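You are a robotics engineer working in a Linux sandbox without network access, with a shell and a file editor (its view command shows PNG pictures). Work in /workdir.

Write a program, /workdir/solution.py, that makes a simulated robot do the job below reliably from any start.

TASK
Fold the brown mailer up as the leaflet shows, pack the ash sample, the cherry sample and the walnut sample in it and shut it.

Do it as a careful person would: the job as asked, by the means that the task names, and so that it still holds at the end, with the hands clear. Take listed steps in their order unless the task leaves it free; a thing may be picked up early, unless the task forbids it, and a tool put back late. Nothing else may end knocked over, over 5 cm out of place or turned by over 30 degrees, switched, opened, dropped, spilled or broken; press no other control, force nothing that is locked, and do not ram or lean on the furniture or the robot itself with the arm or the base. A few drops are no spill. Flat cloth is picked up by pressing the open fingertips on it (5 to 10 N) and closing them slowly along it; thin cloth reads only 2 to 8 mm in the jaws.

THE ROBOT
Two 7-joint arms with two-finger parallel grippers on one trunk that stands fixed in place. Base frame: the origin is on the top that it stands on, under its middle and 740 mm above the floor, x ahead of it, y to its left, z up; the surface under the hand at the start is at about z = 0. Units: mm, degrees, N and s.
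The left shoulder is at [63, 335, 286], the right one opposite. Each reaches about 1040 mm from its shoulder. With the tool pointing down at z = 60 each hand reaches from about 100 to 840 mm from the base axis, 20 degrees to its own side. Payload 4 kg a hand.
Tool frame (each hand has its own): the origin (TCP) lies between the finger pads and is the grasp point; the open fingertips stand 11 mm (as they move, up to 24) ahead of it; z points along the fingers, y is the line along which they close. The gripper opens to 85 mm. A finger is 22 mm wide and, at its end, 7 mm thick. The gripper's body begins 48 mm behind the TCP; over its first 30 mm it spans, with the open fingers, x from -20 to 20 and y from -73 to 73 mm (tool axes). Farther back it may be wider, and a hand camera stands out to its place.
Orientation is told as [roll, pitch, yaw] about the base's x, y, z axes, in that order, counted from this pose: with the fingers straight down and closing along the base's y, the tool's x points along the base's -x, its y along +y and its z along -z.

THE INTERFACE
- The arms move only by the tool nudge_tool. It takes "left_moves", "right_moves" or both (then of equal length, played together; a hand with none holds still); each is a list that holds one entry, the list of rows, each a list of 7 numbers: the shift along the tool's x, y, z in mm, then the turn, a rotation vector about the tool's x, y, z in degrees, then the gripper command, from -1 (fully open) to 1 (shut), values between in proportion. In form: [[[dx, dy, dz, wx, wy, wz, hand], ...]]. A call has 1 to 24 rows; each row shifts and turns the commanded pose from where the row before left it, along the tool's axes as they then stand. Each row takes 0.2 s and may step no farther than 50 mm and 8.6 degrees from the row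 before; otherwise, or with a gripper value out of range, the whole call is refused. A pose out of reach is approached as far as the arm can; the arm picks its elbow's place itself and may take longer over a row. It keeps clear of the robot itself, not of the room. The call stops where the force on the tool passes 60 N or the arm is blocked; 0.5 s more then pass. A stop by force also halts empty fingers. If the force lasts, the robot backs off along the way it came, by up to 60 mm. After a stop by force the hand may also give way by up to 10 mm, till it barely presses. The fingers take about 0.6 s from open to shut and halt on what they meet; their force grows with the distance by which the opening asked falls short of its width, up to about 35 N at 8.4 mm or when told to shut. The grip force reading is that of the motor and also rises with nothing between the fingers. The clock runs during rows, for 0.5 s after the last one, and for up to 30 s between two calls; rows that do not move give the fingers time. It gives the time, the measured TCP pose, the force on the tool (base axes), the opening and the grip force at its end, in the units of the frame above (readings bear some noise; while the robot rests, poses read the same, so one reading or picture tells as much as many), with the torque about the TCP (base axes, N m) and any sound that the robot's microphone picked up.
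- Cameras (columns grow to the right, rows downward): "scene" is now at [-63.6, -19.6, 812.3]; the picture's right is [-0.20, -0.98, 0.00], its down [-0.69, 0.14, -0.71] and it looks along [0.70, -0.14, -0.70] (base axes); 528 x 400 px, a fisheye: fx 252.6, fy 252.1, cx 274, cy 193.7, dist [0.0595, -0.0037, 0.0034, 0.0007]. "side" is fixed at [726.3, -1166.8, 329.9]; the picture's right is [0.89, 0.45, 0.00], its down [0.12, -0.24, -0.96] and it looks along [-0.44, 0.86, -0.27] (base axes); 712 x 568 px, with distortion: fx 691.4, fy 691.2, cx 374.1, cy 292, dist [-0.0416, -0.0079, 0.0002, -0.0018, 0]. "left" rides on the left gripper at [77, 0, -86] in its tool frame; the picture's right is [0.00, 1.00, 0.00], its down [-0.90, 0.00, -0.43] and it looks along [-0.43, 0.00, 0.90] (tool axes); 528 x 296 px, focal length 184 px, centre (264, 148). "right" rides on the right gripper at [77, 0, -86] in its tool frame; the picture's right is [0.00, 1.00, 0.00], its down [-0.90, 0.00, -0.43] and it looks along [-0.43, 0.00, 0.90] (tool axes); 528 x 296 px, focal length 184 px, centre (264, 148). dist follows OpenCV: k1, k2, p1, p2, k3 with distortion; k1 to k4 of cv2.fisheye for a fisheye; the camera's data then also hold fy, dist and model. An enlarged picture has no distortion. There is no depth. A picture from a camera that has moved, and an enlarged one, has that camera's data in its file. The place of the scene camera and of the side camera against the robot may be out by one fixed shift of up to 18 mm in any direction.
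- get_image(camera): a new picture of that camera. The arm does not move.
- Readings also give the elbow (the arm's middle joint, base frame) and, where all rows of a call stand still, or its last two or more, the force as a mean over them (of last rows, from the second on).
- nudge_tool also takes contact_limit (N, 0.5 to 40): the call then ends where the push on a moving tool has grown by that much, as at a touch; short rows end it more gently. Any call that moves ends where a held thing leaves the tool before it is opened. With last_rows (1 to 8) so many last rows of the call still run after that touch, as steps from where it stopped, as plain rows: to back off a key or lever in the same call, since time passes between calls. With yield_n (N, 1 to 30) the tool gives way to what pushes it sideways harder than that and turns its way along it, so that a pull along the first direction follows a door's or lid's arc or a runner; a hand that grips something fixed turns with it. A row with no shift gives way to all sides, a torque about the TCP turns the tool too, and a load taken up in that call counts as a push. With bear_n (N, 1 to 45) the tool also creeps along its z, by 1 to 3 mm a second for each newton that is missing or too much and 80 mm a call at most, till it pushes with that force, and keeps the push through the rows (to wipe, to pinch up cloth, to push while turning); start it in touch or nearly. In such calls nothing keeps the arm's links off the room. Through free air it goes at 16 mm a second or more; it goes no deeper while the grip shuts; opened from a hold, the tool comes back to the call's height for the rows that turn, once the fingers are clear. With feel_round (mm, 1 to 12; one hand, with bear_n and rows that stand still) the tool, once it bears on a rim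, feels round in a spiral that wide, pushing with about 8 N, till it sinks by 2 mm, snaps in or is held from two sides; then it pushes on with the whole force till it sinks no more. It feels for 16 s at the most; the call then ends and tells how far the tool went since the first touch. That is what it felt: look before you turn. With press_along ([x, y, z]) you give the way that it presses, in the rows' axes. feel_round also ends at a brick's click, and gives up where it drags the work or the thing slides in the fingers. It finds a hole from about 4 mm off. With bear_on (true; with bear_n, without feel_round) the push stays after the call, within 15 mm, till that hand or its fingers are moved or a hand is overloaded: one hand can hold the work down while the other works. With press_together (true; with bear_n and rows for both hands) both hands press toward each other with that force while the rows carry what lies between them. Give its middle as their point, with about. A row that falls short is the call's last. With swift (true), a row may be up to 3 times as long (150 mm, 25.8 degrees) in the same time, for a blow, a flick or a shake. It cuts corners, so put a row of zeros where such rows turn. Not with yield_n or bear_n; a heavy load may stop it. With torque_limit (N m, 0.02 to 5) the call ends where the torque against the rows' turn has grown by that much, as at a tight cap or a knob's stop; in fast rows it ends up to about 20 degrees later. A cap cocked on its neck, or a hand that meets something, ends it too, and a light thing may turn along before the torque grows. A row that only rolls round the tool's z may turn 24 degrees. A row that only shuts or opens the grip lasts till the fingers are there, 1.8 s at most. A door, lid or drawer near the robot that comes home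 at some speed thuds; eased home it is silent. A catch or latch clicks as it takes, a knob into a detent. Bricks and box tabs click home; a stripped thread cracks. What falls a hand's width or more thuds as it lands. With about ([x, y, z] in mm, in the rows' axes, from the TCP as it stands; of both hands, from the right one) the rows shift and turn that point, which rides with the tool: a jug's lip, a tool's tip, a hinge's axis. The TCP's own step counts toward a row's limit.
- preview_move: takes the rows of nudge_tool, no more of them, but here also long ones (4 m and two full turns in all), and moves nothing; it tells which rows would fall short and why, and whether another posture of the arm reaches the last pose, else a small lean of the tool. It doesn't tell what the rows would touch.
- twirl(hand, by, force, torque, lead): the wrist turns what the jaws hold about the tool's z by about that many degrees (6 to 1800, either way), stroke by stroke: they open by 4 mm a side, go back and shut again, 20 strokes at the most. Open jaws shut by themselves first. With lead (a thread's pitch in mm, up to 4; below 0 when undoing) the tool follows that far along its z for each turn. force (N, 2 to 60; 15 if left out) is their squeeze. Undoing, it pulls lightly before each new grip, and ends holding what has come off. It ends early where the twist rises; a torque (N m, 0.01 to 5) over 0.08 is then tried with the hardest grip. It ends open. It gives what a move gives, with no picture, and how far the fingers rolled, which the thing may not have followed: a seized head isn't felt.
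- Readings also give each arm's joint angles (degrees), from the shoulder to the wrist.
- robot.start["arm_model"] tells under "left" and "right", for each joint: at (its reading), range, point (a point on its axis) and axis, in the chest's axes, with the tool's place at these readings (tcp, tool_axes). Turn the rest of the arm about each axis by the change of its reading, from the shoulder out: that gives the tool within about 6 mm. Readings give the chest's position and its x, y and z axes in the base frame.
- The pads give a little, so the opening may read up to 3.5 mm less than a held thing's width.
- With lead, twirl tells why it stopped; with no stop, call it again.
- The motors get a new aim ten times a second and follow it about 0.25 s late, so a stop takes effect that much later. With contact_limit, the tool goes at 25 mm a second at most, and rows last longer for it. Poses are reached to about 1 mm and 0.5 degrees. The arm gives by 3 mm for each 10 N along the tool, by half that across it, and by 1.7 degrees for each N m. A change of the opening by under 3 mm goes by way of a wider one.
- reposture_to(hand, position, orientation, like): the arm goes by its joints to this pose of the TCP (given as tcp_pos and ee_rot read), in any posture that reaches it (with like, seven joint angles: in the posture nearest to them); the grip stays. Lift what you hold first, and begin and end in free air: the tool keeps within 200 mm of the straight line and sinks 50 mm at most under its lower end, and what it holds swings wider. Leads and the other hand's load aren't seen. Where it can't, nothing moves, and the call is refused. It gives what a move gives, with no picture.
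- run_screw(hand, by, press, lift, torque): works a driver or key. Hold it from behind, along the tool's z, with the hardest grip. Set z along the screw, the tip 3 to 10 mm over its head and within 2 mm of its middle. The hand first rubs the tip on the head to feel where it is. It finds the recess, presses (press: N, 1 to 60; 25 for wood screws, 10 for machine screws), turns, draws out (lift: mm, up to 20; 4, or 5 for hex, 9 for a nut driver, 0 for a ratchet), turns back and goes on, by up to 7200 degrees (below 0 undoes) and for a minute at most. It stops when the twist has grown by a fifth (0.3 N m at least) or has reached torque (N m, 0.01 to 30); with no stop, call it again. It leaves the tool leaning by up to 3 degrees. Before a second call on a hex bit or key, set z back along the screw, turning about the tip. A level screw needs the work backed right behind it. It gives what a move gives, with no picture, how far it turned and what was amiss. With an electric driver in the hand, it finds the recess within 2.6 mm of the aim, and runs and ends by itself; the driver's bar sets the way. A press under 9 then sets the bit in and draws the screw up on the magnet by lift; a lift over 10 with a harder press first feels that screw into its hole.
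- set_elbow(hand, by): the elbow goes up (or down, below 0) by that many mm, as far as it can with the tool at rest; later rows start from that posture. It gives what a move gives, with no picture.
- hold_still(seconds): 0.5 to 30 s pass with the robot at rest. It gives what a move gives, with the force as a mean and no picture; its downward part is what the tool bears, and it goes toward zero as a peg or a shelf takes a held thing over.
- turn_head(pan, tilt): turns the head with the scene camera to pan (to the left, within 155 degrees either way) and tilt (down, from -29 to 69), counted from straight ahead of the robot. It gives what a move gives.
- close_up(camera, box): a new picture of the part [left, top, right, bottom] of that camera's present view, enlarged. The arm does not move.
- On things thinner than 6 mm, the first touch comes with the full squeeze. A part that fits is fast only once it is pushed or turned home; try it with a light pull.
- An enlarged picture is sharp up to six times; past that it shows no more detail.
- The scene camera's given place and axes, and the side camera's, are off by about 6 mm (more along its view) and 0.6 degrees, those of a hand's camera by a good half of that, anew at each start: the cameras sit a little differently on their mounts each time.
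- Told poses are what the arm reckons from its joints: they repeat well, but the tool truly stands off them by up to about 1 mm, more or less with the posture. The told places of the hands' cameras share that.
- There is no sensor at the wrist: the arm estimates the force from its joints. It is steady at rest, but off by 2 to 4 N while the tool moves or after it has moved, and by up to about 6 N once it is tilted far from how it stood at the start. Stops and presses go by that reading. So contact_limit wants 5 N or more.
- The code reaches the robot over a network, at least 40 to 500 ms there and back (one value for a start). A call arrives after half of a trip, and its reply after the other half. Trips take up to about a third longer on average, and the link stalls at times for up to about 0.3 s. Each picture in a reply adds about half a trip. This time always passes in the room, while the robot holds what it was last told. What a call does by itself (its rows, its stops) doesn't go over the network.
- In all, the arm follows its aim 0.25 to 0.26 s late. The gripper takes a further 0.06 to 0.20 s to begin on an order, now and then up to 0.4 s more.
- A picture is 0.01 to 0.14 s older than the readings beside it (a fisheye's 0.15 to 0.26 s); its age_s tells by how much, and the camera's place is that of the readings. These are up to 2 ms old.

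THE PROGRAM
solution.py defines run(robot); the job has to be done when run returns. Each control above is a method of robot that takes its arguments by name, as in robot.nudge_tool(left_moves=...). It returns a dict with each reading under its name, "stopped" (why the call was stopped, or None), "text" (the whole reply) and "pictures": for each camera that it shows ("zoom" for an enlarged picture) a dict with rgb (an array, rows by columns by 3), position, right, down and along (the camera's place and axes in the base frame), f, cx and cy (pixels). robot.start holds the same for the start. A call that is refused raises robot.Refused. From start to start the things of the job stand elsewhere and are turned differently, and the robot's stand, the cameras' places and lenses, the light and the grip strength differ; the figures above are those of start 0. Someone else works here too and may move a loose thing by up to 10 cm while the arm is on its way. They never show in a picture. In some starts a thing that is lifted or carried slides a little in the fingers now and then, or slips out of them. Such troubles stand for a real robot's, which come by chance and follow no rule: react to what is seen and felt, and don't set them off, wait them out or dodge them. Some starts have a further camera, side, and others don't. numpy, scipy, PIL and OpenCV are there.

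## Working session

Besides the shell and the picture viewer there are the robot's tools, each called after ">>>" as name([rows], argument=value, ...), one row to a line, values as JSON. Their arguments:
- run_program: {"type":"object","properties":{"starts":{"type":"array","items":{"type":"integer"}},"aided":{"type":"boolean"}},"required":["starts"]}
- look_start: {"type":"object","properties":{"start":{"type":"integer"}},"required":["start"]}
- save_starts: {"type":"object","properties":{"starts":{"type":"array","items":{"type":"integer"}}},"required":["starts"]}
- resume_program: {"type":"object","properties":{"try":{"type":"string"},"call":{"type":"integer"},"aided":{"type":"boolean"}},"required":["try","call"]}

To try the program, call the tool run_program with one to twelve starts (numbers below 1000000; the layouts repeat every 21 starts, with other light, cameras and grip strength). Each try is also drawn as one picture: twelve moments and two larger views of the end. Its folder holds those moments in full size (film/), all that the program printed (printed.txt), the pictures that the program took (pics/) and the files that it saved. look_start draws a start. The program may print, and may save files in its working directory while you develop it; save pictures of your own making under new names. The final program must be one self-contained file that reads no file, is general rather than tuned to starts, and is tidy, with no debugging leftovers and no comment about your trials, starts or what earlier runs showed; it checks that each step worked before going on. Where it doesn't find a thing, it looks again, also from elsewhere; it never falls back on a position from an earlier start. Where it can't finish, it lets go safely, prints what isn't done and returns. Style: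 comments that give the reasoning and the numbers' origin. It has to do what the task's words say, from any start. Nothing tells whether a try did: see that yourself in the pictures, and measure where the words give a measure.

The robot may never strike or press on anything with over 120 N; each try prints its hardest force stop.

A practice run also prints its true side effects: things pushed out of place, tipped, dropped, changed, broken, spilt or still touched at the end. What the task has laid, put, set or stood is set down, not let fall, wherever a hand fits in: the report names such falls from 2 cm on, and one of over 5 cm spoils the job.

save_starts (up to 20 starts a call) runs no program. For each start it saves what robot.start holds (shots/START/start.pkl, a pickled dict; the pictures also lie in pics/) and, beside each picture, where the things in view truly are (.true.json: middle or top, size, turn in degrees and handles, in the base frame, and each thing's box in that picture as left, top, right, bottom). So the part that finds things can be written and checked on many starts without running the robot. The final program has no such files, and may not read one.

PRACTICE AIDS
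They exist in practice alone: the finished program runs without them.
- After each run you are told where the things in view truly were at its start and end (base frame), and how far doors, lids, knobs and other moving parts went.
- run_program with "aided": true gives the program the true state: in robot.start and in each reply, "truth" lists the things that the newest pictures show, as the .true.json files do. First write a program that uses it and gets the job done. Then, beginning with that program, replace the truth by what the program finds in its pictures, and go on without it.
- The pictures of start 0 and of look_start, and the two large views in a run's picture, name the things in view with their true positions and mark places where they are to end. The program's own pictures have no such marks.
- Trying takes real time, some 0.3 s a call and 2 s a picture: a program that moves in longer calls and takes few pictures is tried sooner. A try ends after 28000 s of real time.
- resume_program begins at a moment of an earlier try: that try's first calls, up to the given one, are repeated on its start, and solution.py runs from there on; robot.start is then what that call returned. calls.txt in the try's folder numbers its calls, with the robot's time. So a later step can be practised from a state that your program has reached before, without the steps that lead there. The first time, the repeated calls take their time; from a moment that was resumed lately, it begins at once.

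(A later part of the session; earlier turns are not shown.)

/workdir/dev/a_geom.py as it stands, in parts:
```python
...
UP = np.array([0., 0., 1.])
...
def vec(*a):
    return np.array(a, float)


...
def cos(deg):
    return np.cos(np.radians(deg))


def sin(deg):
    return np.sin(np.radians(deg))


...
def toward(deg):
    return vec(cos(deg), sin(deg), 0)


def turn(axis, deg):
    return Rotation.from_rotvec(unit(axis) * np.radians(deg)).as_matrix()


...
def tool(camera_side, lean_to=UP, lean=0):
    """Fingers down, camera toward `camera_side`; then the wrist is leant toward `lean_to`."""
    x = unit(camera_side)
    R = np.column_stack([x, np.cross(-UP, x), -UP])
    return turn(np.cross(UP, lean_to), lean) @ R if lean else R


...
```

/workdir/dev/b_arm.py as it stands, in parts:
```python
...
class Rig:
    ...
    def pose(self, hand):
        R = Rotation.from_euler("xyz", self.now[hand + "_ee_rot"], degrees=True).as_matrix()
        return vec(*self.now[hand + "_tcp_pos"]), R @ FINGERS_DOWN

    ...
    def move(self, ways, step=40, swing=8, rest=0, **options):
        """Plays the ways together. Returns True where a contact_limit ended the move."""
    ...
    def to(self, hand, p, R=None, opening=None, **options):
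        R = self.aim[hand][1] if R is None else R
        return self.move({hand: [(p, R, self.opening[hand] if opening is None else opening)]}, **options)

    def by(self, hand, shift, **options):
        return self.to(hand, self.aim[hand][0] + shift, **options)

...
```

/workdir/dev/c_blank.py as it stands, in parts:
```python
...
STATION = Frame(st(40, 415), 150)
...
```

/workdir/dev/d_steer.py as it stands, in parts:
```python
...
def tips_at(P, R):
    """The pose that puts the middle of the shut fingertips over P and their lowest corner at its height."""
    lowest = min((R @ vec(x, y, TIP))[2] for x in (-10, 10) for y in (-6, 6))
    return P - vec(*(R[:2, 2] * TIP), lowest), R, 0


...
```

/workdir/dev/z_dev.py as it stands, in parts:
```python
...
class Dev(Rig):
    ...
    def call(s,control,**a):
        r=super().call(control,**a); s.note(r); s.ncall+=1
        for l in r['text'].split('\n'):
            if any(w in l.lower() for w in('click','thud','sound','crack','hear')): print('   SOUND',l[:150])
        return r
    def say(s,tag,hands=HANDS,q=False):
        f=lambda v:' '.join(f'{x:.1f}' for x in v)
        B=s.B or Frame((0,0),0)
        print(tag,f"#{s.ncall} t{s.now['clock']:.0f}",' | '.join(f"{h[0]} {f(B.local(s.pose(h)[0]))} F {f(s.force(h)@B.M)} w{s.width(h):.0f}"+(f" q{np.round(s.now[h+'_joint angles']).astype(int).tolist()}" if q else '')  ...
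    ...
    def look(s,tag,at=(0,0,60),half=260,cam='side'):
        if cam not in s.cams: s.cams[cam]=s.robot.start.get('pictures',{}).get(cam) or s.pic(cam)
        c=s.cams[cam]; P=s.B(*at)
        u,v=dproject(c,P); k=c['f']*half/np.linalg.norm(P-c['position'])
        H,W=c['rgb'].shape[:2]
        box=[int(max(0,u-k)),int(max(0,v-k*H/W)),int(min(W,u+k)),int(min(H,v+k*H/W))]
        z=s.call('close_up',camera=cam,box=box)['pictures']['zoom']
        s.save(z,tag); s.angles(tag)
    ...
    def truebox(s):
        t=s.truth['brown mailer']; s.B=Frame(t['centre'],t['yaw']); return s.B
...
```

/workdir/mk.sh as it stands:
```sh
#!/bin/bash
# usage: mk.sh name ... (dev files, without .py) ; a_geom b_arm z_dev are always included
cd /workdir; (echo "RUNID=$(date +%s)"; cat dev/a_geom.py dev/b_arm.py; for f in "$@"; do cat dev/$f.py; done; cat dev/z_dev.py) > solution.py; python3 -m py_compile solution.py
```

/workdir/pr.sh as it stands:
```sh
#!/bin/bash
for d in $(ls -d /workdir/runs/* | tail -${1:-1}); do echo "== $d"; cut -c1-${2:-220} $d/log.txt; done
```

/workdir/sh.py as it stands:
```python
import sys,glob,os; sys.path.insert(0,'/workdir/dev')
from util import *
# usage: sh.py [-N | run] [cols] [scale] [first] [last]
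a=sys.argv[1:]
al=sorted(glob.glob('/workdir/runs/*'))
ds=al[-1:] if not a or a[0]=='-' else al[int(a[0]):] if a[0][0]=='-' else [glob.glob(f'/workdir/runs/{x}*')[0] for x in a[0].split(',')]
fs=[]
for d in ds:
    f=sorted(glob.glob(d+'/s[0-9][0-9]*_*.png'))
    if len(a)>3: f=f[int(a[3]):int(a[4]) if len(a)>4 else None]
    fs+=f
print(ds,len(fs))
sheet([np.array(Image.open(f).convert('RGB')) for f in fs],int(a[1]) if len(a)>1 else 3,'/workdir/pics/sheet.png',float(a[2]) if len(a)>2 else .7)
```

View /workdir/pics/sheet.png

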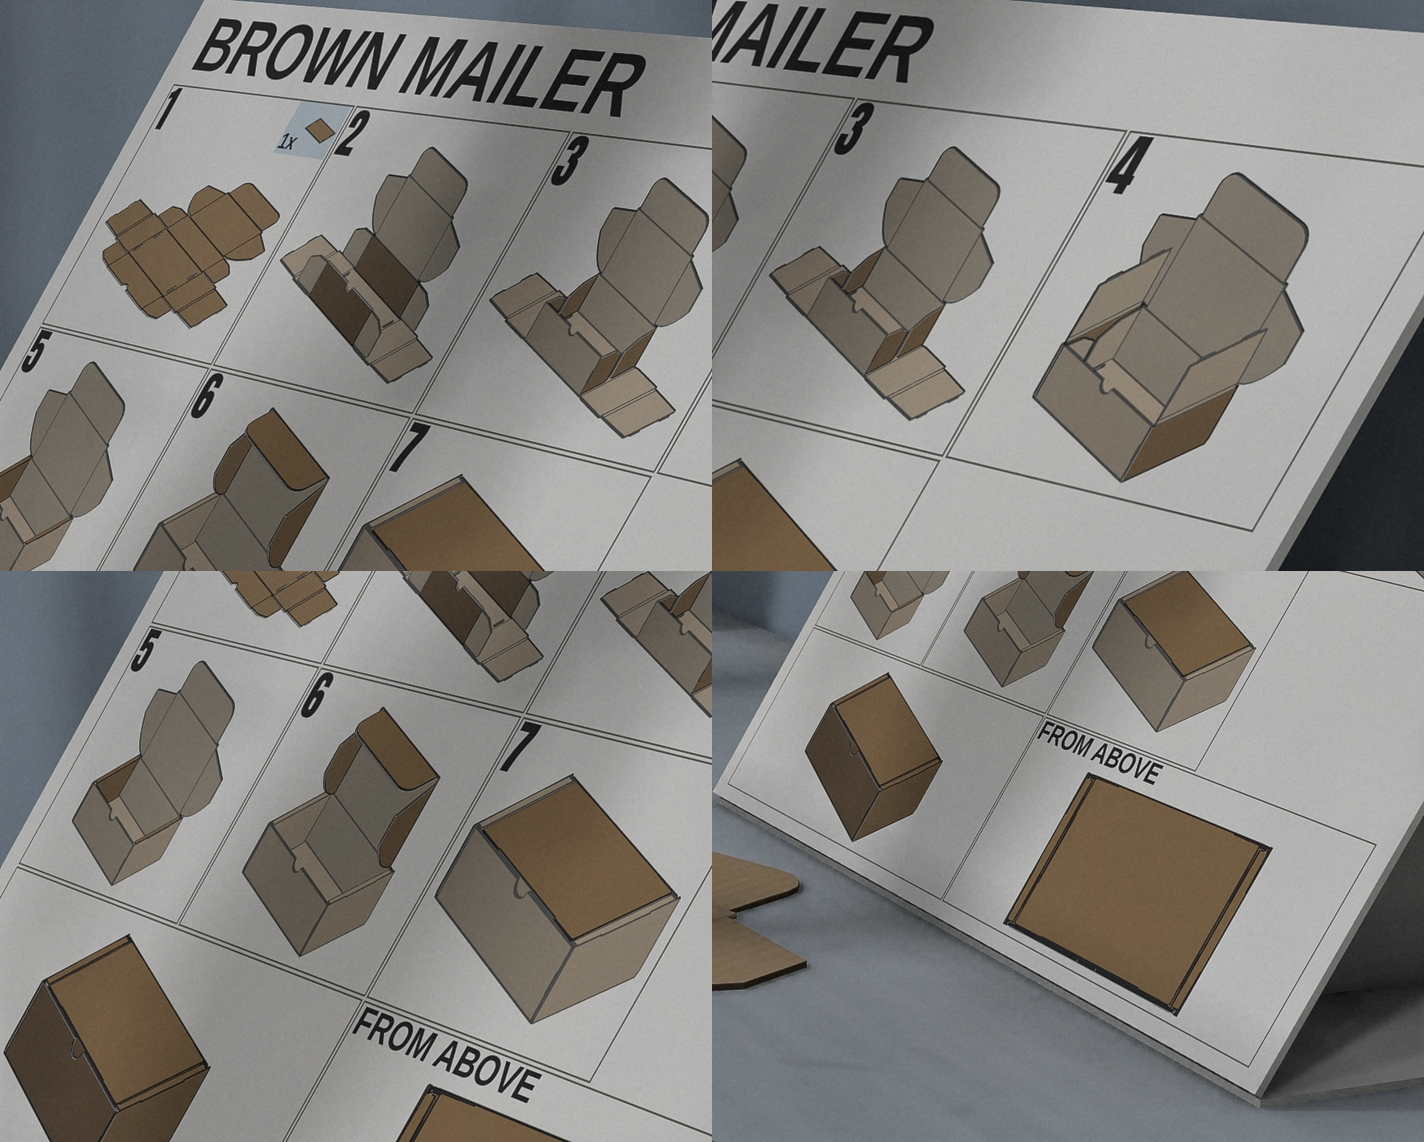

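```bash
cd /workdir && cat > dev/p4.py <<'E'
def ahead(w):
    return 24.15-57.15+np.sqrt(57.15**2-(w/2-6.2)**2)
def pad(P,out,cam,lean,w,side=1):
    """tip edge of the pad of the outer (side=1) or inner finger at P"""
    R=tool(cam,out,lean); s=np.sign(R[:,1]@out)*side
    return P-R@vec(0,s*w/2,ahead(w)),R,w
def hold(b,h,P,R,n=30,over=100):
    p=tips_at(P,R)[0]
    b.move({h:[(p+over*UP,R,0),(p+12*UP,R)]}); b.to(h,p-2*UP,step=6)
    b.call('nudge_tool',**{h+'_moves':[[[0,0,0,0,0,0,1]]*4]},bear_n=n,bear_on=True,press_along=(R.T@-UP).tolist())
def unhold(b,h,up=100):
    b.aim[h]=b.pose(h); b.by(h,25*UP); b.aim[h]=b.pose(h); b.by(h,(up-25)*UP)
E
cat > dev/e12.py <<'E'
def main(b):
    b.B=STATION; b.look('start'); B=b.truebox(); U,W=B.U,B.V
    RR=tool(-U,W,20)
    b.move({'right':[(B(-75,120,110),RR)]}); hold(b,'right',B(-70,35,3),RR); b.say('hold',q=True)
    H=B(-65,-61.5); L=68; pre=4
    at=lambda r,z,lean=6:pad(H-W*r+z*UP,-W,-U,lean,50)
    h='left'
    b.move({h:[(B(120,-140,100),b.aim[h][1]),at(L+9,60)]}); b.move({h:[at(L+9,6),at(L+6,2)]})
    b.move({h:[at(L+3,0),at(L-pre,0)]},step=4); b.say('edge',[h],q=True)
    b.move({h:[at((L-pre)*cos(a),(L-pre)*sin(a),6+a*.28) for a in np.linspace(0,50,9)[1:]]}); b.say('lifted',[h]); b.look('50',at=(0,-40,40),half=200)
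    for a in (90,103,110):
        b.move({h:[at(1.5/sin(a)+47.5/np.tan(np.radians(a)),49,20)]},step=10); b.say(f'{a}',[h]); b.look(f'held{a}',at=(0,-40,40),half=200)
        b.move({h:[at(24,49,20)]},step=15); b.look(f'free{a}',at=(0,-40,40),half=200)
    b.call('hold_still',seconds=15); b.look('15s',at=(0,-40,40),half=200)
    for r in (55,62):
        b.move({h:[at(r,49,20)]},step=10); b.look(f'back{r}',at=(0,-40,40),half=200)
        b.move({h:[at(26,49,20)]},step=15); b.look(f'free',at=(0,-40,40),half=200)
    b.move({h:[at(1.5+47.5/np.tan(np.radians(100)),49,20),at(24,49,20),at(24,100,20)]},step=10); b.look('again100',at=(0,-40,40),half=200)
    unhold(b,'right'); b.to('right',B(-90,250,110))
    B=b.truebox(); U,W=B.U,B.V
    RL=tool(toward(-20),toward(75),25)
    hold(b,'left',B(-40,20,3),RL); b.say('hold',q=True)
    h='right'; H=B(-50,61.5); L=250
    at=lambda r,z,lean=6:pad(H+W*r+z*UP,W,-U,lean,60)
    b.move({h:[at(L+9,40),at(L+9,6),at(L+6,2)]})
    b.move({h:[at(L+3,0),at(L-pre,0)]},step=4); b.say('edge',[h],q=True)
    arc=lambda a,r,lean:at(r*cos(a),r*sin(a),lean)
    b.move({h:[arc(a,L-pre,6+a*2) for a in (1,2,4,6,8,10)]}); b.say('10',[h]); b.look('c10',at=(0,150,60))
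    b.move({h:[arc(a,L-pre-(a-10)*.4,6+a*2) for a in (12,14,16,18,20)]}); b.say('20',[h]); b.look('c20',at=(0,150,60))
    b.move({h:[arc(a,r,46) for a,r in ((22,232),(26,228),(35,228))]},step=10); b.say('35',[h],q=True); b.look('c35',at=(0,150,60))
E
./mk.sh c_blank d_steer p4 e12 && timeout 100 python3 dry.py 17 1
```

```text
ok
calls 48 clock 54
```

>>> resume_program(try="020_start17", call=13, aided=true)

```text
start 17: the program ran to its end; ended at 108 s after 49 calls; force stops 0; side effects: sample box is still touched; picture: runs/022_start17/film.png
truly, at the start (base frame, mm): brown mailer middle [282.0, -366.0, 2.0], turned -170.0 degrees; ash sample middle [453.0, -730.0, 8.0], turned 83.0 degrees; brown mailer inside top [282.0, -370.0, 3.0], turned -170.0 degrees; cherry sample middle [518.0, -658.0, 8.0], turned 145.0 degrees; walnut sample middle [663.0, -526.0, 8.0], turned -173.0 degrees; leaflet middle [531.0, -78.0, 133.0], turned -41.0 degrees; brown mailer left lid wing middle [432.0, -532.0, 2.0], turned to 0.0 degrees (shut 90.0, open 0.0); brown mailer left front ear middle [390.0, -249.0, 2.0], turned to -0.0 degrees (shut 90.0, open 0.0); brown mailer lid middle [316.0, -553.0, 2.0], turned to 0.0 degrees (shut 90.0, open 0.0); brown mailer left back ear middle [424.0, -436.0, 2.0], turned to 0.0 degrees (shut 90.0, open 0.0); brown mailer tuck flap middle [333.0, -642.0, 2.0], turned to -0.0 degrees (shut 90.0, open 0.0); brown mailer back wall middle [299.0, -460.0, 2.0], turned to -0.0 degrees (shut 90.0, open 0.0); brown mailer front wall middle [264.0, -272.0, 2.0], turned to 0.0 degrees (shut 90.0, open 0.0); brown mailer left outer wall middle [417.0, -341.0, 2.0], turned to 0.0 degrees (shut 90.0, open 0.0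); brown mailer right lid wing middle [200.0, -575.0, 2.0], turned to 0.0 degrees (shut 90.0, open 0.0); brown mailer left wall top middle [455.0, -334.0, 2.0], turned to 0.0 degrees (shut 90.0, open 0.0)
truly, at the end (base frame, mm): brown mailer middle [321.0, -268.0, 2.0], turned 150.0 degrees; ash sample middle [453.0, -730.0, 8.0], turned 83.0 degrees; brown mailer inside top [319.0, -272.0, 3.0], turned 150.0 degrees; cherry sample middle [518.0, -658.0, 8.0], turned 145.0 degrees; walnut sample middle [663.0, -526.0, 8.0], turned -173.0 degrees; brown mailer back wall middle [273.0, -352.0, 2.0], turned to 0.0 degrees (shut 90.0, open 0.0); brown mailer left outer wall middle [440.0, -337.0, 2.0], turned to 0.1 degrees (shut 90.0, open 0.0); brown mailer front wall middle [368.0, -185.0, 2.0], turned to 0.1 degrees (shut 90.0, open 0.0); brown mailer left back ear middle [384.0, -414.0, 2.0], turned to 0.0 degrees (shut 90.0, open 0.0); brown mailer left wall top middle [473.0, -356.0, 2.0], turned to -0.0 degrees (shut 90.0, open 0.0); brown mailer left front ear middle [478.0, -250.0, 2.0], turned to 0.0 degrees (shut 90.0, open 0.0); brown mailer tuck flap middle [182.0, -511.0, 20.0], turned to 16.7 degrees (shut 90.0, open 0.0); brown mailer lid middle [226.0, -434.0, 5.0], turned to 3.6 degrees (shut 90.0, open 0.0); brown mailer left inner wall middle [506.0, -375.0, 2.0], turned to 0.0 degrees (shut 90.0, open 0.0); brown mailer right outer wall middle [201.0, -200.0, 2.0], turned to 0.0 degrees (shut 90.0, open 0.0); brown mailer left lid wing middle [328.0, -493.0, 5.0], turned to 0.2 degrees (shut 90.0, open 0.0)
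truly, parts that move: brown mailer left lid wing turns from 90 (shut) to 0 (open) degrees: 0 at the start, 0 to 0.3 on the way, 0.2 at the end; brown mailer left front ear turns from 90 (shut) to 0 (open) degrees: -0 at the start, -0 to 0.1 on the way, 0 at the end; brown mailer lid turns from 90 (shut) to 0 (open) degrees: 0 at the start, 0 to 14.3 on the way, 3.6 at the end; brown mailer left back ear turns from 90 (shut) to 0 (open) degrees: 0 at the start, 0 to 0 on the way, 0 at the end; brown mailer tuck flap turns from 90 (shut) to 0 (open) degrees: -0 at the start, -0 to 16.7 on the way, 16.7 at the end; brown mailer back wall turns from 90 (shut) to 0 (open) degrees: -0 at the start, -0 to 6.1 on the way, 0 at the end; brown mailer front wall turns from 90 (shut) to 0 (open) degrees: 0 at the start, 0 to 0.1 on the way, 0.1 at the end; brown mailer left outer wall turns from 90 (shut) to 0 (open) degrees: 0 at the start, 0 to 0.1 on the way, 0.1 at the end
```

```bash
cd /workdir && ./pr.sh 1 && python3 sh.py - 5 .45
```

```text
== /workdir/runs/022_start17
  > start  | box 1 2 2 yaw 0 tilt 0
hold #6 t42 l 174.7 -77.8 94.2 F 0.6 -0.9 0.7 w0 q[72, 36, 1, 100, -1, 44, -41] | r -69.3 42.8 24.9 F 1.0 1.4 31.0 w0 q[-46, 41, -31, 140, -49, 1, 42]
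edge #9 t47 l -65.9 -106.5 23.5 F -0.3 -5.6 1.2 w51 q[52, 61, -2, 59, -4, 58, -21]
lifted #10 t50 l -65.6 -84.8 76.5 F -1.0 -1.0 -0.4 w50
  > 50  | box 0 0 2 yaw 0 tilt 0
90 #12 t52 l -65.5 -45.4 76.1 F -2.0 -0.9 0.2 w50
  > held90  | box 0 0 2 yaw 0 tilt 0
  > free90  | box 0 0 2 yaw 0 tilt 0
103 #16 t55 l -64.7 -34.2 75.8 F -1.8 -0.0 1.1 w50
  > held103  | box 0 0 2 yaw 0 tilt 0
  > free103  | box 0 0 2 yaw 0 tilt 0
110 #20 t59 l -65.2 -28.2 75.7 F -1.7 -0.1 1.5 w50
  > held110  | box 0 0 2 yaw 0 tilt 0
  > free110  | box 0 0 2 yaw 0 tilt 0
  > 15s  | box 0 0 2 yaw 0 tilt 0
  > back55  | box 0 0 2 yaw 0 tilt 0
  > free  | box 0 0 2 yaw 0 tilt 0
  > back62  | box 0 0 2 yaw 0 tilt 0
  > free  | box 0 0 2 yaw 0 tilt 0
  > again100  | box 0 0 2 yaw 0 tilt 0
hold #41 t98 l -38.7 11.5 25.1 F 7.3 -6.6 28.7 w0 q[50, 59, -13, 73, -16, 34, -23] | r -92.3 249.5 109.6 F -1.0 0.9 0.4 w0 q[-62, 24, -2, 125, -25, 44, 51]
edge #43 t100 r -52.9 284.1 22.4 F 0.5 10.6 1.0 w63 q[-58, 32, 0, 138, -22, 13, 49]
10 #44 t102 r -53.5 288.6 73.7 F -0.7 8.2 0.9 w62
  > c10 tuc=3 lid=6 bac=4 | box -1 0 2 yaw 0 tilt 0
20 #46 t105 r -53.7 286.4 118.1 F -0.5 9.7 2.7 w62
  > c20 tuc=11 lid=14 bac=6 | box -1 0 2 yaw 0 tilt 0
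35 #48 t108 r -51.9 241.7 165.6 F -0.8 1.6 -0.2 w60 q[-87, 31, -11, 118, -26, 69, 64]
  > c35 tuc=17 lid=4 | box -1 0 2 yaw 0 tilt 0
['/workdir/runs/022_start17'] 17
```

View /workdir/pics/sheet.png

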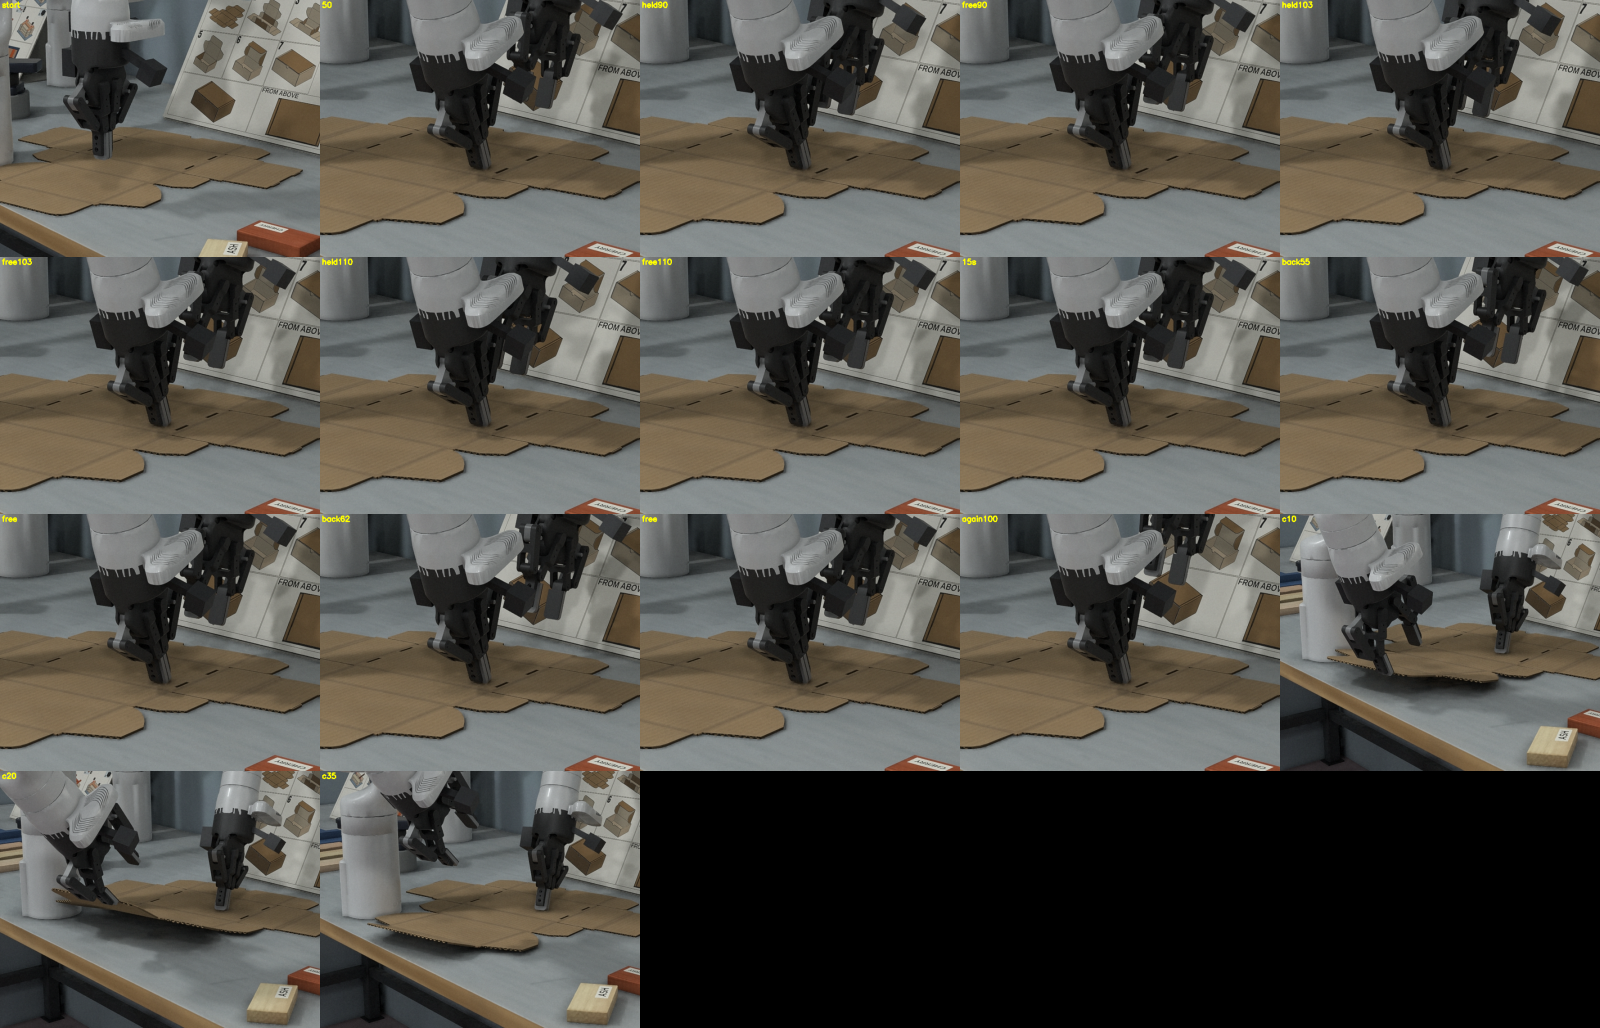

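```bash
cd /workdir && cat > dev/e13.py <<'E'
def main(b):
    b.B=STATION; b.look('start'); B=b.truebox(); U,W=B.U,B.V
    RR=tool(-U,W,20)
    b.move({'right':[(B(-75,120,110),RR)]}); hold(b,'right',B(-70,35,3),RR); b.say('hold',q=True)
    H=B(-65,-61.5); L=68; h='left'
    b.move({h:[(B(120,-140,100),b.aim[h][1]),(B(-65,-148,60),tool(-U))]})
    for w in (0,30,50,85):
        R=tool(-W if w else -U)
        b.to(h,B(-30,-146,ahead(w)+25),tool(turn(UP,90)@-U) if 0 else tool(-U),opening=w) if w==0 else None
    for w,lean,z,pre,step in ((50,6,-2,4,40),(50,6,0,8,40),(50,6,-2,8,40),(85,4,-2,4,40),(85,4,0,4,40),(85,4,-2,8,40),(85,4,-2,4,1.5),(85,12,-1,8,40)):
        at=lambda r,z,lean=lean:pad(H-W*r+z*UP,-W,-U,lean,w)
        b.move({h:[at(L+7,20),at(L+5,4)]})
        b.move({h:[at(L+3,z)]},step=4); b.say(f'down {(b.pose(h)[0]-b.aim[h][0])[2]:.1f}',[h])
        b.move({h:[at(L-pre,z)]},step=4); b.say(f'edge {B.M.T@(b.pose(h)[0]-b.aim[h][0])}',[h])
        b.move({h:[at((L-pre)*cos(a),(L-pre)*sin(a)) for a in (0,4,8)]},step=step); b.say('lifted',[h]); b.look(f'{w}_{lean}_{z}_{pre}_{step}',at=(-65,-120,10),half=60)
        b.move({h:[at(L+7,10)]})
E
sed -i '/for w in (0,30,50,85):/,+2d' dev/e13.py
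echo "np.set_printoptions(precision=1,suppress=True)" >> dev/z_dev.py
./mk.sh c_blank d_steer p4 e13 && timeout 100 python3 dry.py 17 1
```

```text
ok
calls 54 clock 60
```

>>> resume_program(try="020_start17", call=13, aided=true)

```text
start 17: the program ran to its end; ended at 95 s after 55 calls; force stops 0; side effects: sample box is still touched; picture: runs/023_start17/film.png
truly, at the start (base frame, mm): brown mailer middle [282.0, -366.0, 2.0], turned -170.0 degrees; ash sample middle [453.0, -730.0, 8.0], turned 83.0 degrees; brown mailer inside top [282.0, -370.0, 3.0], turned -170.0 degrees; cherry sample middle [518.0, -658.0, 8.0], turned 145.0 degrees; walnut sample middle [663.0, -526.0, 8.0], turned -173.0 degrees; leaflet middle [531.0, -78.0, 133.0], turned -41.0 degrees; brown mailer left lid wing middle [432.0, -532.0, 2.0], turned to 0.0 degrees (shut 90.0, open 0.0); brown mailer left front ear middle [390.0, -249.0, 2.0], turned to -0.0 degrees (shut 90.0, open 0.0); brown mailer lid middle [316.0, -553.0, 2.0], turned to 0.0 degrees (shut 90.0, open 0.0); brown mailer left back ear middle [424.0, -436.0, 2.0], turned to 0.0 degrees (shut 90.0, open 0.0); brown mailer tuck flap middle [333.0, -642.0, 2.0], turned to -0.0 degrees (shut 90.0, open 0.0); brown mailer back wall middle [299.0, -460.0, 2.0], turned to -0.0 degrees (shut 90.0, open 0.0); brown mailer front wall middle [264.0, -272.0, 2.0], turned to 0.0 degrees (shut 90.0, open 0.0); brown mailer left outer wall middle [417.0, -341.0, 2.0], turned to 0.0 degrees (shut 90.0, open 0.0); brown mailer right lid wing middle [200.0, -575.0, 2.0], turned to 0.0 degrees (shut 90.0, open 0.0); brown mailer left wall top middle [455.0, -334.0, 2.0], turned to 0.0 degrees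 (shut 90.0, open 0.0)
truly, at the end (base frame, mm): brown mailer middle [320.0, -267.0, 2.0], turned 150.0 degrees; ash sample middle [453.0, -730.0, 8.0], turned 83.0 degrees; brown mailer inside top [318.0, -271.0, 3.0], turned 150.0 degrees; cherry sample middle [518.0, -658.0, 8.0], turned 145.0 degrees; walnut sample middle [663.0, -526.0, 8.0], turned -173.0 degrees; brown mailer left front ear middle [478.0, -249.0, 2.0], turned to 0.0 degrees (shut 90.0, open 0.0); brown mailer front wall middle [368.0, -184.0, 2.0], turned to 0.5 degrees (shut 90.0, open 0.0); brown mailer left back ear middle [383.0, -413.0, 2.0], turned to 0.0 degrees (shut 90.0, open 0.0); brown mailer left outer wall middle [439.0, -336.0, 2.0], turned to 0.0 degrees (shut 90.0, open 0.0); brown mailer back wall middle [272.0, -351.0, 2.0], turned to 0.0 degrees (shut 90.0, open 0.0); brown mailer left wall top middle [472.0, -355.0, 2.0], turned to -0.0 degrees (shut 90.0, open 0.0); brown mailer left inner wall middle [504.0, -374.0, 2.0], turned to 0.0 degrees (shut 90.0, open 0.0); brown mailer left lid wing middle [327.0, -492.0, 2.0], turned to 0.2 degrees (shut 90.0, open 0.0); brown mailer lid middle [225.0, -432.0, 2.0], turned to -0.0 degrees (shut 90.0, open 0.0); leaflet middle [531.0, -78.0, 133.0], turned -41.0 degrees; brown mailer right front ear middle [256.0, -122.0, 2.0], turned to 0.0 degrees (shut 90.0, open 0.0)
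truly, parts that move: brown mailer left lid wing turns from 90 (shut) to 0 (open) degrees: 0 at the start, 0 to 0.3 on the way, 0.2 at the end; brown mailer left front ear turns from 90 (shut) to 0 (open) degrees: -0 at the start, -0 to 0.1 on the way, 0 at the end; brown mailer lid turns from 90 (shut) to 0 (open) degrees: 0 at the start, 0 to 0 on the way, -0 at the end; brown mailer left back ear turns from 90 (shut) to 0 (open) degrees: 0 at the start, 0 to 0 on the way, 0 at the end; brown mailer tuck flap turns from 90 (shut) to 0 (open) degrees: -0 at the start, -0 to 0.1 on the way, 0.1 at the end; brown mailer back wall turns from 90 (shut) to 0 (open) degrees: -0 at the start, -0 to -0 on the way, 0 at the end; brown mailer front wall turns from 90 (shut) to 0 (open) degrees: 0 at the start, 0 to 5.4 on the way, 0.5 at the end; brown mailer left outer wall turns from 90 (shut) to 0 (open) degrees: 0 at the start, 0 to 0 on the way, 0 at the end
```

```bash
cd /workdir && ./pr.sh 1 && python3 sh.py - 4 .5 1
```

```text
== /workdir/runs/023_start17
  > start  | box 1 2 2 yaw 0 tilt 0
hold #6 t42 l 174.7 -77.8 94.2 F 0.4 -0.9 0.8 w0 q[72, 36, 1, 100, -1, 44, -41] | r -69.3 42.9 25.0 F 1.5 1.6 31.1 w0 q[-46, 41, -31, 140, -49, 1, 41]
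down 2.4 #9 t47 l -65.4 -109.7 23.9 F 0.5 -1.1 3.1 w50
edge [-1.5 -3.4  1.8] #10 t48 l -66.5 -106.3 23.3 F 0.3 -5.0 5.2 w51
lifted #11 t49 l -66.5 -106.5 29.8 F -1.5 -4.7 -1.1 w51
  > 50_6_-2_4_40 fro=5 | box 0 0 2 yaw 0 tilt 0
down 0.4 #15 t54 l -65.3 -109.7 23.9 F -0.4 -1.3 2.1 w50
edge [-0.7 -6.9 -0.5] #16 t55 l -65.7 -105.7 23.0 F 0.7 -9.0 4.1 w52
lifted #17 t56 l -66.1 -105.4 27.6 F 0.4 -8.9 -0.3 w51
  > 50_6_0_8_40 fro=4 | box 0 0 2 yaw 0 tilt 0
down 2.3 #21 t60 l -65.9 -109.9 23.8 F 0.4 -3.7 5.0 w50
edge [-1.5 -6.9  1.6] #22 t62 l -66.5 -105.7 23.1 F 2.3 -11.2 5.9 w52
lifted #23 t63 l -66.7 -105.9 28.1 F -0.5 -10.3 -1.3 w51
  > 50_6_-2_8_40 fro=4 | box 0 0 2 yaw 0 tilt 0
down 1.8 #27 t66 l -65.9 -91.4 13.9 F 0.3 -2.0 5.8 w85
edge [-1.4 -4.2  1.6] #28 t68 l -66.4 -88.1 13.7 F 1.4 -6.0 6.4 w86
lifted #29 t69 l -66.6 -87.5 19.4 F -2.2 -5.9 -1.6 w85
  > 85_4_-2_4_40 fro=5 | box 0 0 2 yaw 0 tilt 0
down -0.1 #33 t72 l -66.0 -90.5 14.0 F -0.1 -0.9 2.4 w85
edge [-1.1 -4.  -0.7] #34 t73 l -66.1 -87.8 13.4 F 2.4 -7.7 3.0 w86
lifted #35 t75 l -65.6 -87.8 18.9 F -0.5 -5.9 -2.0 w85
  > 85_4_0_4_40 fro=5 | box 0 0 2 yaw 0 tilt 0
down 1.8 #39 t78 l -66.0 -91.2 13.9 F 0.5 -2.4 4.7 w85
edge [-1.6 -7.8  1.2] #40 t80 l -66.6 -87.7 13.3 F 3.4 -12.5 6.6 w86
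lifted #41 t81 l -66.5 -87.5 18.2 F 1.0 -10.5 -1.7 w86
  > 85_4_-2_8_40 fro=4 | box 0 0 2 yaw 0 tilt 0
down 1.6 #45 t84 l -65.8 -91.0 13.7 F 0.6 -2.4 4.8 w85
edge [-1.3 -4.1  1.3] #46 t85 l -66.3 -87.9 13.4 F -0.5 -7.0 5.4 w86
lifted #47 t88 l -66.1 -87.8 19.3 F -2.2 -5.3 -0.7 w85
  > 85_4_-2_4_1.5 fro=5 | box 0 0 2 yaw 0 tilt 0
down 1.5 #51 t91 l -65.9 -93.1 20.2 F 1.5 -2.2 4.6 w85
edge [-1.9 -7.2  0.8] #52 t92 l -66.9 -89.5 19.5 F 1.5 -11.4 4.6 w86
lifted #53 t94 l -67.0 -89.2 24.5 F -1.1 -10.0 -2.0 w86
  > 85_12_-1_8_40 fro=4 | box 0 0 2 yaw 0 tilt 0
['/workdir/runs/023_start17'] 8
```

View /workdir/pics/sheet.png

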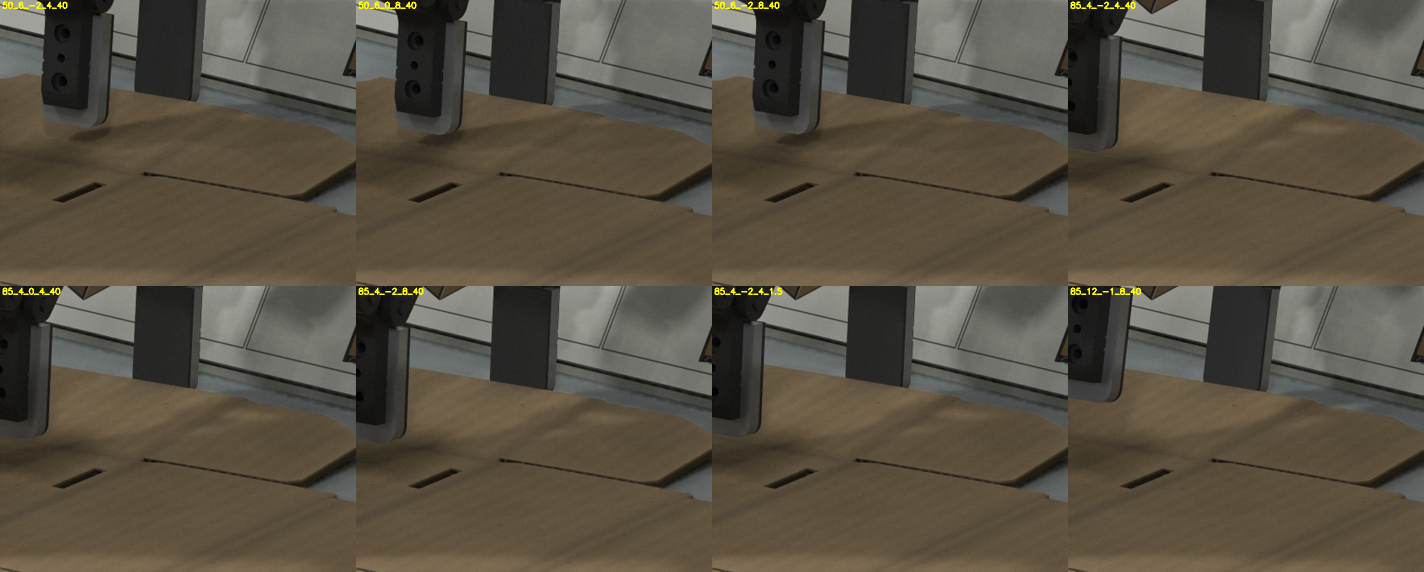

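```bash
cd /workdir && cat >> dev/p4.py <<'E'
def pry(b,h,H,out,L,cam,w,angles,pre=7,shrink=0,lean=6):
    at=lambda r,z,lean=lean,w=w:pad(H*vec(1,1,0)+out*r+z*UP,out,cam,lean,w)
    b.move({h:[at(L+9,50)]}); b.move({h:[at(L+9,6),at(L+6,2)]})
    b.move({h:[at(L+4,-1.5),at(L-pre,-1.5)]},step=4); b.say('edge',[h])
    b.move({h:[at((L-pre-shrink*a)*cos(a),(L-pre-shrink*a)*sin(a)) for a in angles]}); b.say('lifted',[h])
    return at
E
cat > dev/e12.py <<'E'
def main(b):
    b.B=STATION; b.look('start'); B=b.truebox(); U,W=B.U,B.V
    RR=tool(-U,W,20)
    b.move({'right':[(B(-75,120,110),RR)]}); hold(b,'right',B(-70,35,3),RR); b.say('hold',q=True)
    h='left'; b.to(h,B(120,-140,100)); lk=lambda t:b.look(t,at=(-60,-50,40),half=120)
    at=pry(b,h,B(-65,-61.5),-W,68,-U,50,np.linspace(0,55,12)); lk('55')
    for a in (90,103,110):
        b.move({h:[at(1.5/sin(a)+47.5/np.tan(np.radians(a)),49,20)]},step=10); b.say(f'{a}',[h]); lk(f'held{a}')
        b.move({h:[at(24,49,20)]},step=15); lk(f'free{a}')
    b.call('hold_still',seconds=15); lk('15s')
    for r in (55,62):
        b.move({h:[at(r,42,20)]},step=10); lk(f'back{r}')
        b.move({h:[at(30,46,20)]},step=15); lk(f'free')
    b.move({h:[at(1.5+47.5/np.tan(np.radians(100)),49,20),at(24,49,20),at(24,100,20)]},step=10); lk('again100')
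    unhold(b,'right'); b.to('right',B(-90,250,110))
    B=b.truebox(); U,W=B.U,B.V
    RL=tool(toward(-20),toward(75),25)
    hold(b,'left',B(-40,25,3),RL,over=110); b.say('hold',q=True)
    h='right'; lk=lambda t:b.look(t,at=(0,130,100))
    at=pry(b,h,B(-50,61.5),W,250,-U,60,np.linspace(0,24,13),pre=5,shrink=.5); lk('c24')
    b.move({h:[at(265,95),at(275,40,45)]}); lk('free')
    arc=lambda a,r,lean:at(r*cos(a),r*sin(a),lean)
    b.move({h:[at(265,10,45),at(228,10,45)]},step=15); lk('under')
    for way in([(15,228,45),(25,226,45),(35,224,40),(45,222,35)],[(55,220,30),(65,220,25),(75,220,20),(85,220,15),(95,220,10)],[(110,220,10)],[(80,230,10)]):
        b.move({h:[arc(*w) for w in way]},step=20); lk(str(way[-1][0]))
E
./mk.sh c_blank d_steer p4 e12 && timeout 100 python3 dry.py 17 1
```

```text
DRY call 53 right margin -5 [ 310. -385.  237.] wrist dist 343
DRY call 57 right margin -5 [ 347. -322.  244.] wrist dist 371
ok
calls 58 clock 68
```

>>> resume_program(try="020_start17", call=13, aided=true)

```text
start 17: the program ran to its end; ended at 120 s after 56 calls; force stops 0; side effects: sample box is still touched; sample box flap is still touched; picture: runs/024_start17/film.png
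truly, at the start (base frame, mm): brown mailer middle [282.0, -366.0, 2.0], turned -170.0 degrees; ash sample middle [453.0, -730.0, 8.0], turned 83.0 degrees; brown mailer inside top [282.0, -370.0, 3.0], turned -170.0 degrees; cherry sample middle [518.0, -658.0, 8.0], turned 145.0 degrees; walnut sample middle [663.0, -526.0, 8.0], turned -173.0 degrees; leaflet middle [531.0, -78.0, 133.0], turned -41.0 degrees; brown mailer left lid wing middle [432.0, -532.0, 2.0], turned to 0.0 degrees (shut 90.0, open 0.0); brown mailer left front ear middle [390.0, -249.0, 2.0], turned to -0.0 degrees (shut 90.0, open 0.0); brown mailer lid middle [316.0, -553.0, 2.0], turned to 0.0 degrees (shut 90.0, open 0.0); brown mailer left back ear middle [424.0, -436.0, 2.0], turned to 0.0 degrees (shut 90.0, open 0.0); brown mailer tuck flap middle [333.0, -642.0, 2.0], turned to -0.0 degrees (shut 90.0, open 0.0); brown mailer back wall middle [299.0, -460.0, 2.0], turned to -0.0 degrees (shut 90.0, open 0.0); brown mailer front wall middle [264.0, -272.0, 2.0], turned to 0.0 degrees (shut 90.0, open 0.0); brown mailer left outer wall middle [417.0, -341.0, 2.0], turned to 0.0 degrees (shut 90.0, open 0.0); brown mailer right lid wing middle [200.0, -575.0, 2.0], turned to 0.0 degrees (shut 90.0, open 0.0); brown mailer left wall top middle [455.0, -334.0, 2.0], turned to 0.0 degrees (shut 90.0, open 0.0)
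truly, at the end (base frame, mm): brown mailer middle [321.0, -269.0, 2.0], turned 150.0 degrees; ash sample middle [453.0, -730.0, 8.0], turned 83.0 degrees; brown mailer inside top [319.0, -273.0, 3.0], turned 150.0 degrees; cherry sample middle [518.0, -658.0, 8.0], turned 145.0 degrees; walnut sample middle [663.0, -526.0, 8.0], turned -173.0 degrees; brown mailer tuck flap middle [311.0, -286.0, 208.0], turned to 15.7 degrees (shut 90.0, open 0.0); brown mailer back wall middle [287.0, -329.0, 35.0], turned to 78.3 degrees (shut 90.0, open 0.0); brown mailer left outer wall middle [441.0, -338.0, 2.0], turned to 0.0 degrees (shut 90.0, open 0.0); brown mailer front wall middle [361.0, -199.0, 30.0], turned to 55.0 degrees (shut 90.0, open 0.0); brown mailer left back ear middle [398.0, -392.0, 34.0], turned to 0.0 degrees (shut 90.0, open 0.0); brown mailer lid middle [293.0, -318.0, 126.0], turned to 30.5 degrees (shut 90.0, open 0.0); brown mailer left front ear middle [472.0, -263.0, 29.0], turned to 0.0 degrees (shut 90.0, open 0.0); brown mailer left lid wing middle [396.0, -376.0, 126.0], turned to 0.2 degrees (shut 90.0, open 0.0); brown mailer left wall top middle [474.0, -357.0, 2.0], turned to -0.0 degrees (shut 90.0, open 0.0); brown mailer right back ear middle [176.0, -266.0, 34.0], turned to 0.0 degrees (shut 90.0, open 0.0); brown mailer left inner wall middle [506.0, -375.0, 2.0], turned to 0.0 degrees (shut 90.0, open 0.0)
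truly, parts that move: brown mailer left lid wing turns from 90 (shut) to 0 (open) degrees: 0 at the start, 0 to 0.3 on the way, 0.2 at the end; brown mailer left front ear turns from 90 (shut) to 0 (open) degrees: -0 at the start, -0 to 0.1 on the way, 0 at the end; brown mailer lid turns from 90 (shut) to 0 (open) degrees: 0 at the start, 0 to 31.1 on the way, 30.5 at the end; brown mailer left back ear turns from 90 (shut) to 0 (open) degrees: 0 at the start, 0 to 0 on the way, 0 at the end; brown mailer tuck flap turns from 90 (shut) to 0 (open) degrees: -0 at the start, -0 to 19.7 on the way, 15.7 at the end; brown mailer back wall turns from 90 (shut) to 0 (open) degrees: -0 at the start, -0 to 78.3 on the way, 78.3 at the end; brown mailer front wall turns from 90 (shut) to 0 (open) degrees: 0 at the start, 0 to 106 on the way, 55 at the end; brown mailer left outer wall turns from 90 (shut) to 0 (open) degrees: 0 at the start, 0 to 0.1 on the way, 0 at the end
```

```bash
cd /workdir && ./pr.sh 1 && python3 sh.py - 5 .45 1
```

```text
== /workdir/runs/024_start17
  > start  | box 1 2 2 yaw 0 tilt 0
hold #6 t42 l 174.7 -77.8 94.2 F 0.6 -0.9 0.8 w0 q[72, 36, 1, 100, -1, 44, -41] | r -69.4 42.7 25.0 F 1.2 2.7 31.2 w0 q[-46, 41, -32, 140, -49, 0, 41]
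edge #10 t48 l -66.6 -105.8 23.2 F 0.4 -7.3 4.5 w52
lifted #11 t51 l -66.9 -81.6 74.7 F 4.0 -10.3 5.7 w52
  > 55 fro=49 | box 0 0 2 yaw 0 tilt 0
90 #13 t53 l -65.6 -49.5 76.1 F 0.0 -3.0 3.5 w54
  > held90 fro=96 | box 0 0 2 yaw 0 tilt 0
  > free90 fro=66 | box 0 0 2 yaw 0 tilt 0
103 #17 t56 l -66.5 -36.8 78.0 F -0.2 -4.9 1.4 w51
  > held103 fro=99 | box 0 0 2 yaw 0 tilt 0
  > free103 fro=66 | box 0 0 2 yaw 0 tilt 0
110 #21 t60 l -66.0 -31.4 76.3 F -2.4 -5.9 0.1 w51
  > held110 fro=106 | box 0 0 2 yaw 0 tilt 0
  > free110 fro=66 | box 0 0 2 yaw 0 tilt 0
  > 15s fro=66 | box 0 0 2 yaw 0 tilt 0
  > back55 fro=55 | box 0 0 2 yaw 0 tilt 0
  > free fro=60 | box 0 0 2 yaw 0 tilt 0
  > back62 fro=55 | box 0 0 2 yaw 0 tilt 0
  > free fro=60 | box 0 0 2 yaw 0 tilt 0
  > again100 fro=55 | box 0 0 2 yaw 0 tilt 0
hold #42 t99 l -39.4 16.0 25.1 F 6.8 -7.3 28.4 w0 q[51, 59, -12, 72, -16, 33, -24] | r -91.2 249.2 109.8 F -0.0 1.0 0.7 w0 q[-62, 24, -1, 125, -25, 44, 51]
edge #45 t103 r -51.7 284.6 21.1 F 1.4 11.9 1.1 w62
lifted #46 t107 r -51.0 247.1 117.0 F -1.1 -0.3 -0.1 w60
  > c24 tuc=9 fro=55 | box -2 1 2 yaw 0 tilt 0
  > free tuc=9 fro=55 | box -2 1 2 yaw 0 tilt 0
  > under tuc=14 lid=3 fro=55 | box -2 1 2 yaw 0 tilt 0
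  > 45 tuc=19 lid=26 fro=55 bac=24 | box -2 1 2 yaw 0 tilt 0
  > 95 tuc=16 lid=31 fro=55 bac=70 | box -2 1 2 yaw 0 tilt 0
Traceback (most recent call last):
  File "solution.py", line 478, in run
    try: main(Dev(robot))
         ~~~~^^^^^^^^^^^^
  File "solution.py", line 420, in main
    b.move({h:[arc(*w) for w in way]},step=20); lk(str(way[-1][0]))
    ~~~~~~^^^^^^^^^^^^^^^^^^^^^^^^^^^^^^^^^^^^
  File "solution.py", line 192, in move
    raise Trouble("the %s hand stopped short: %s" % (" and ".join(ways), reply["stopped"] or "out of reach"))
<run_path>.Trouble: the right hand stopped short: out of reach

['/workdir/runs/024_start17'] 18
```

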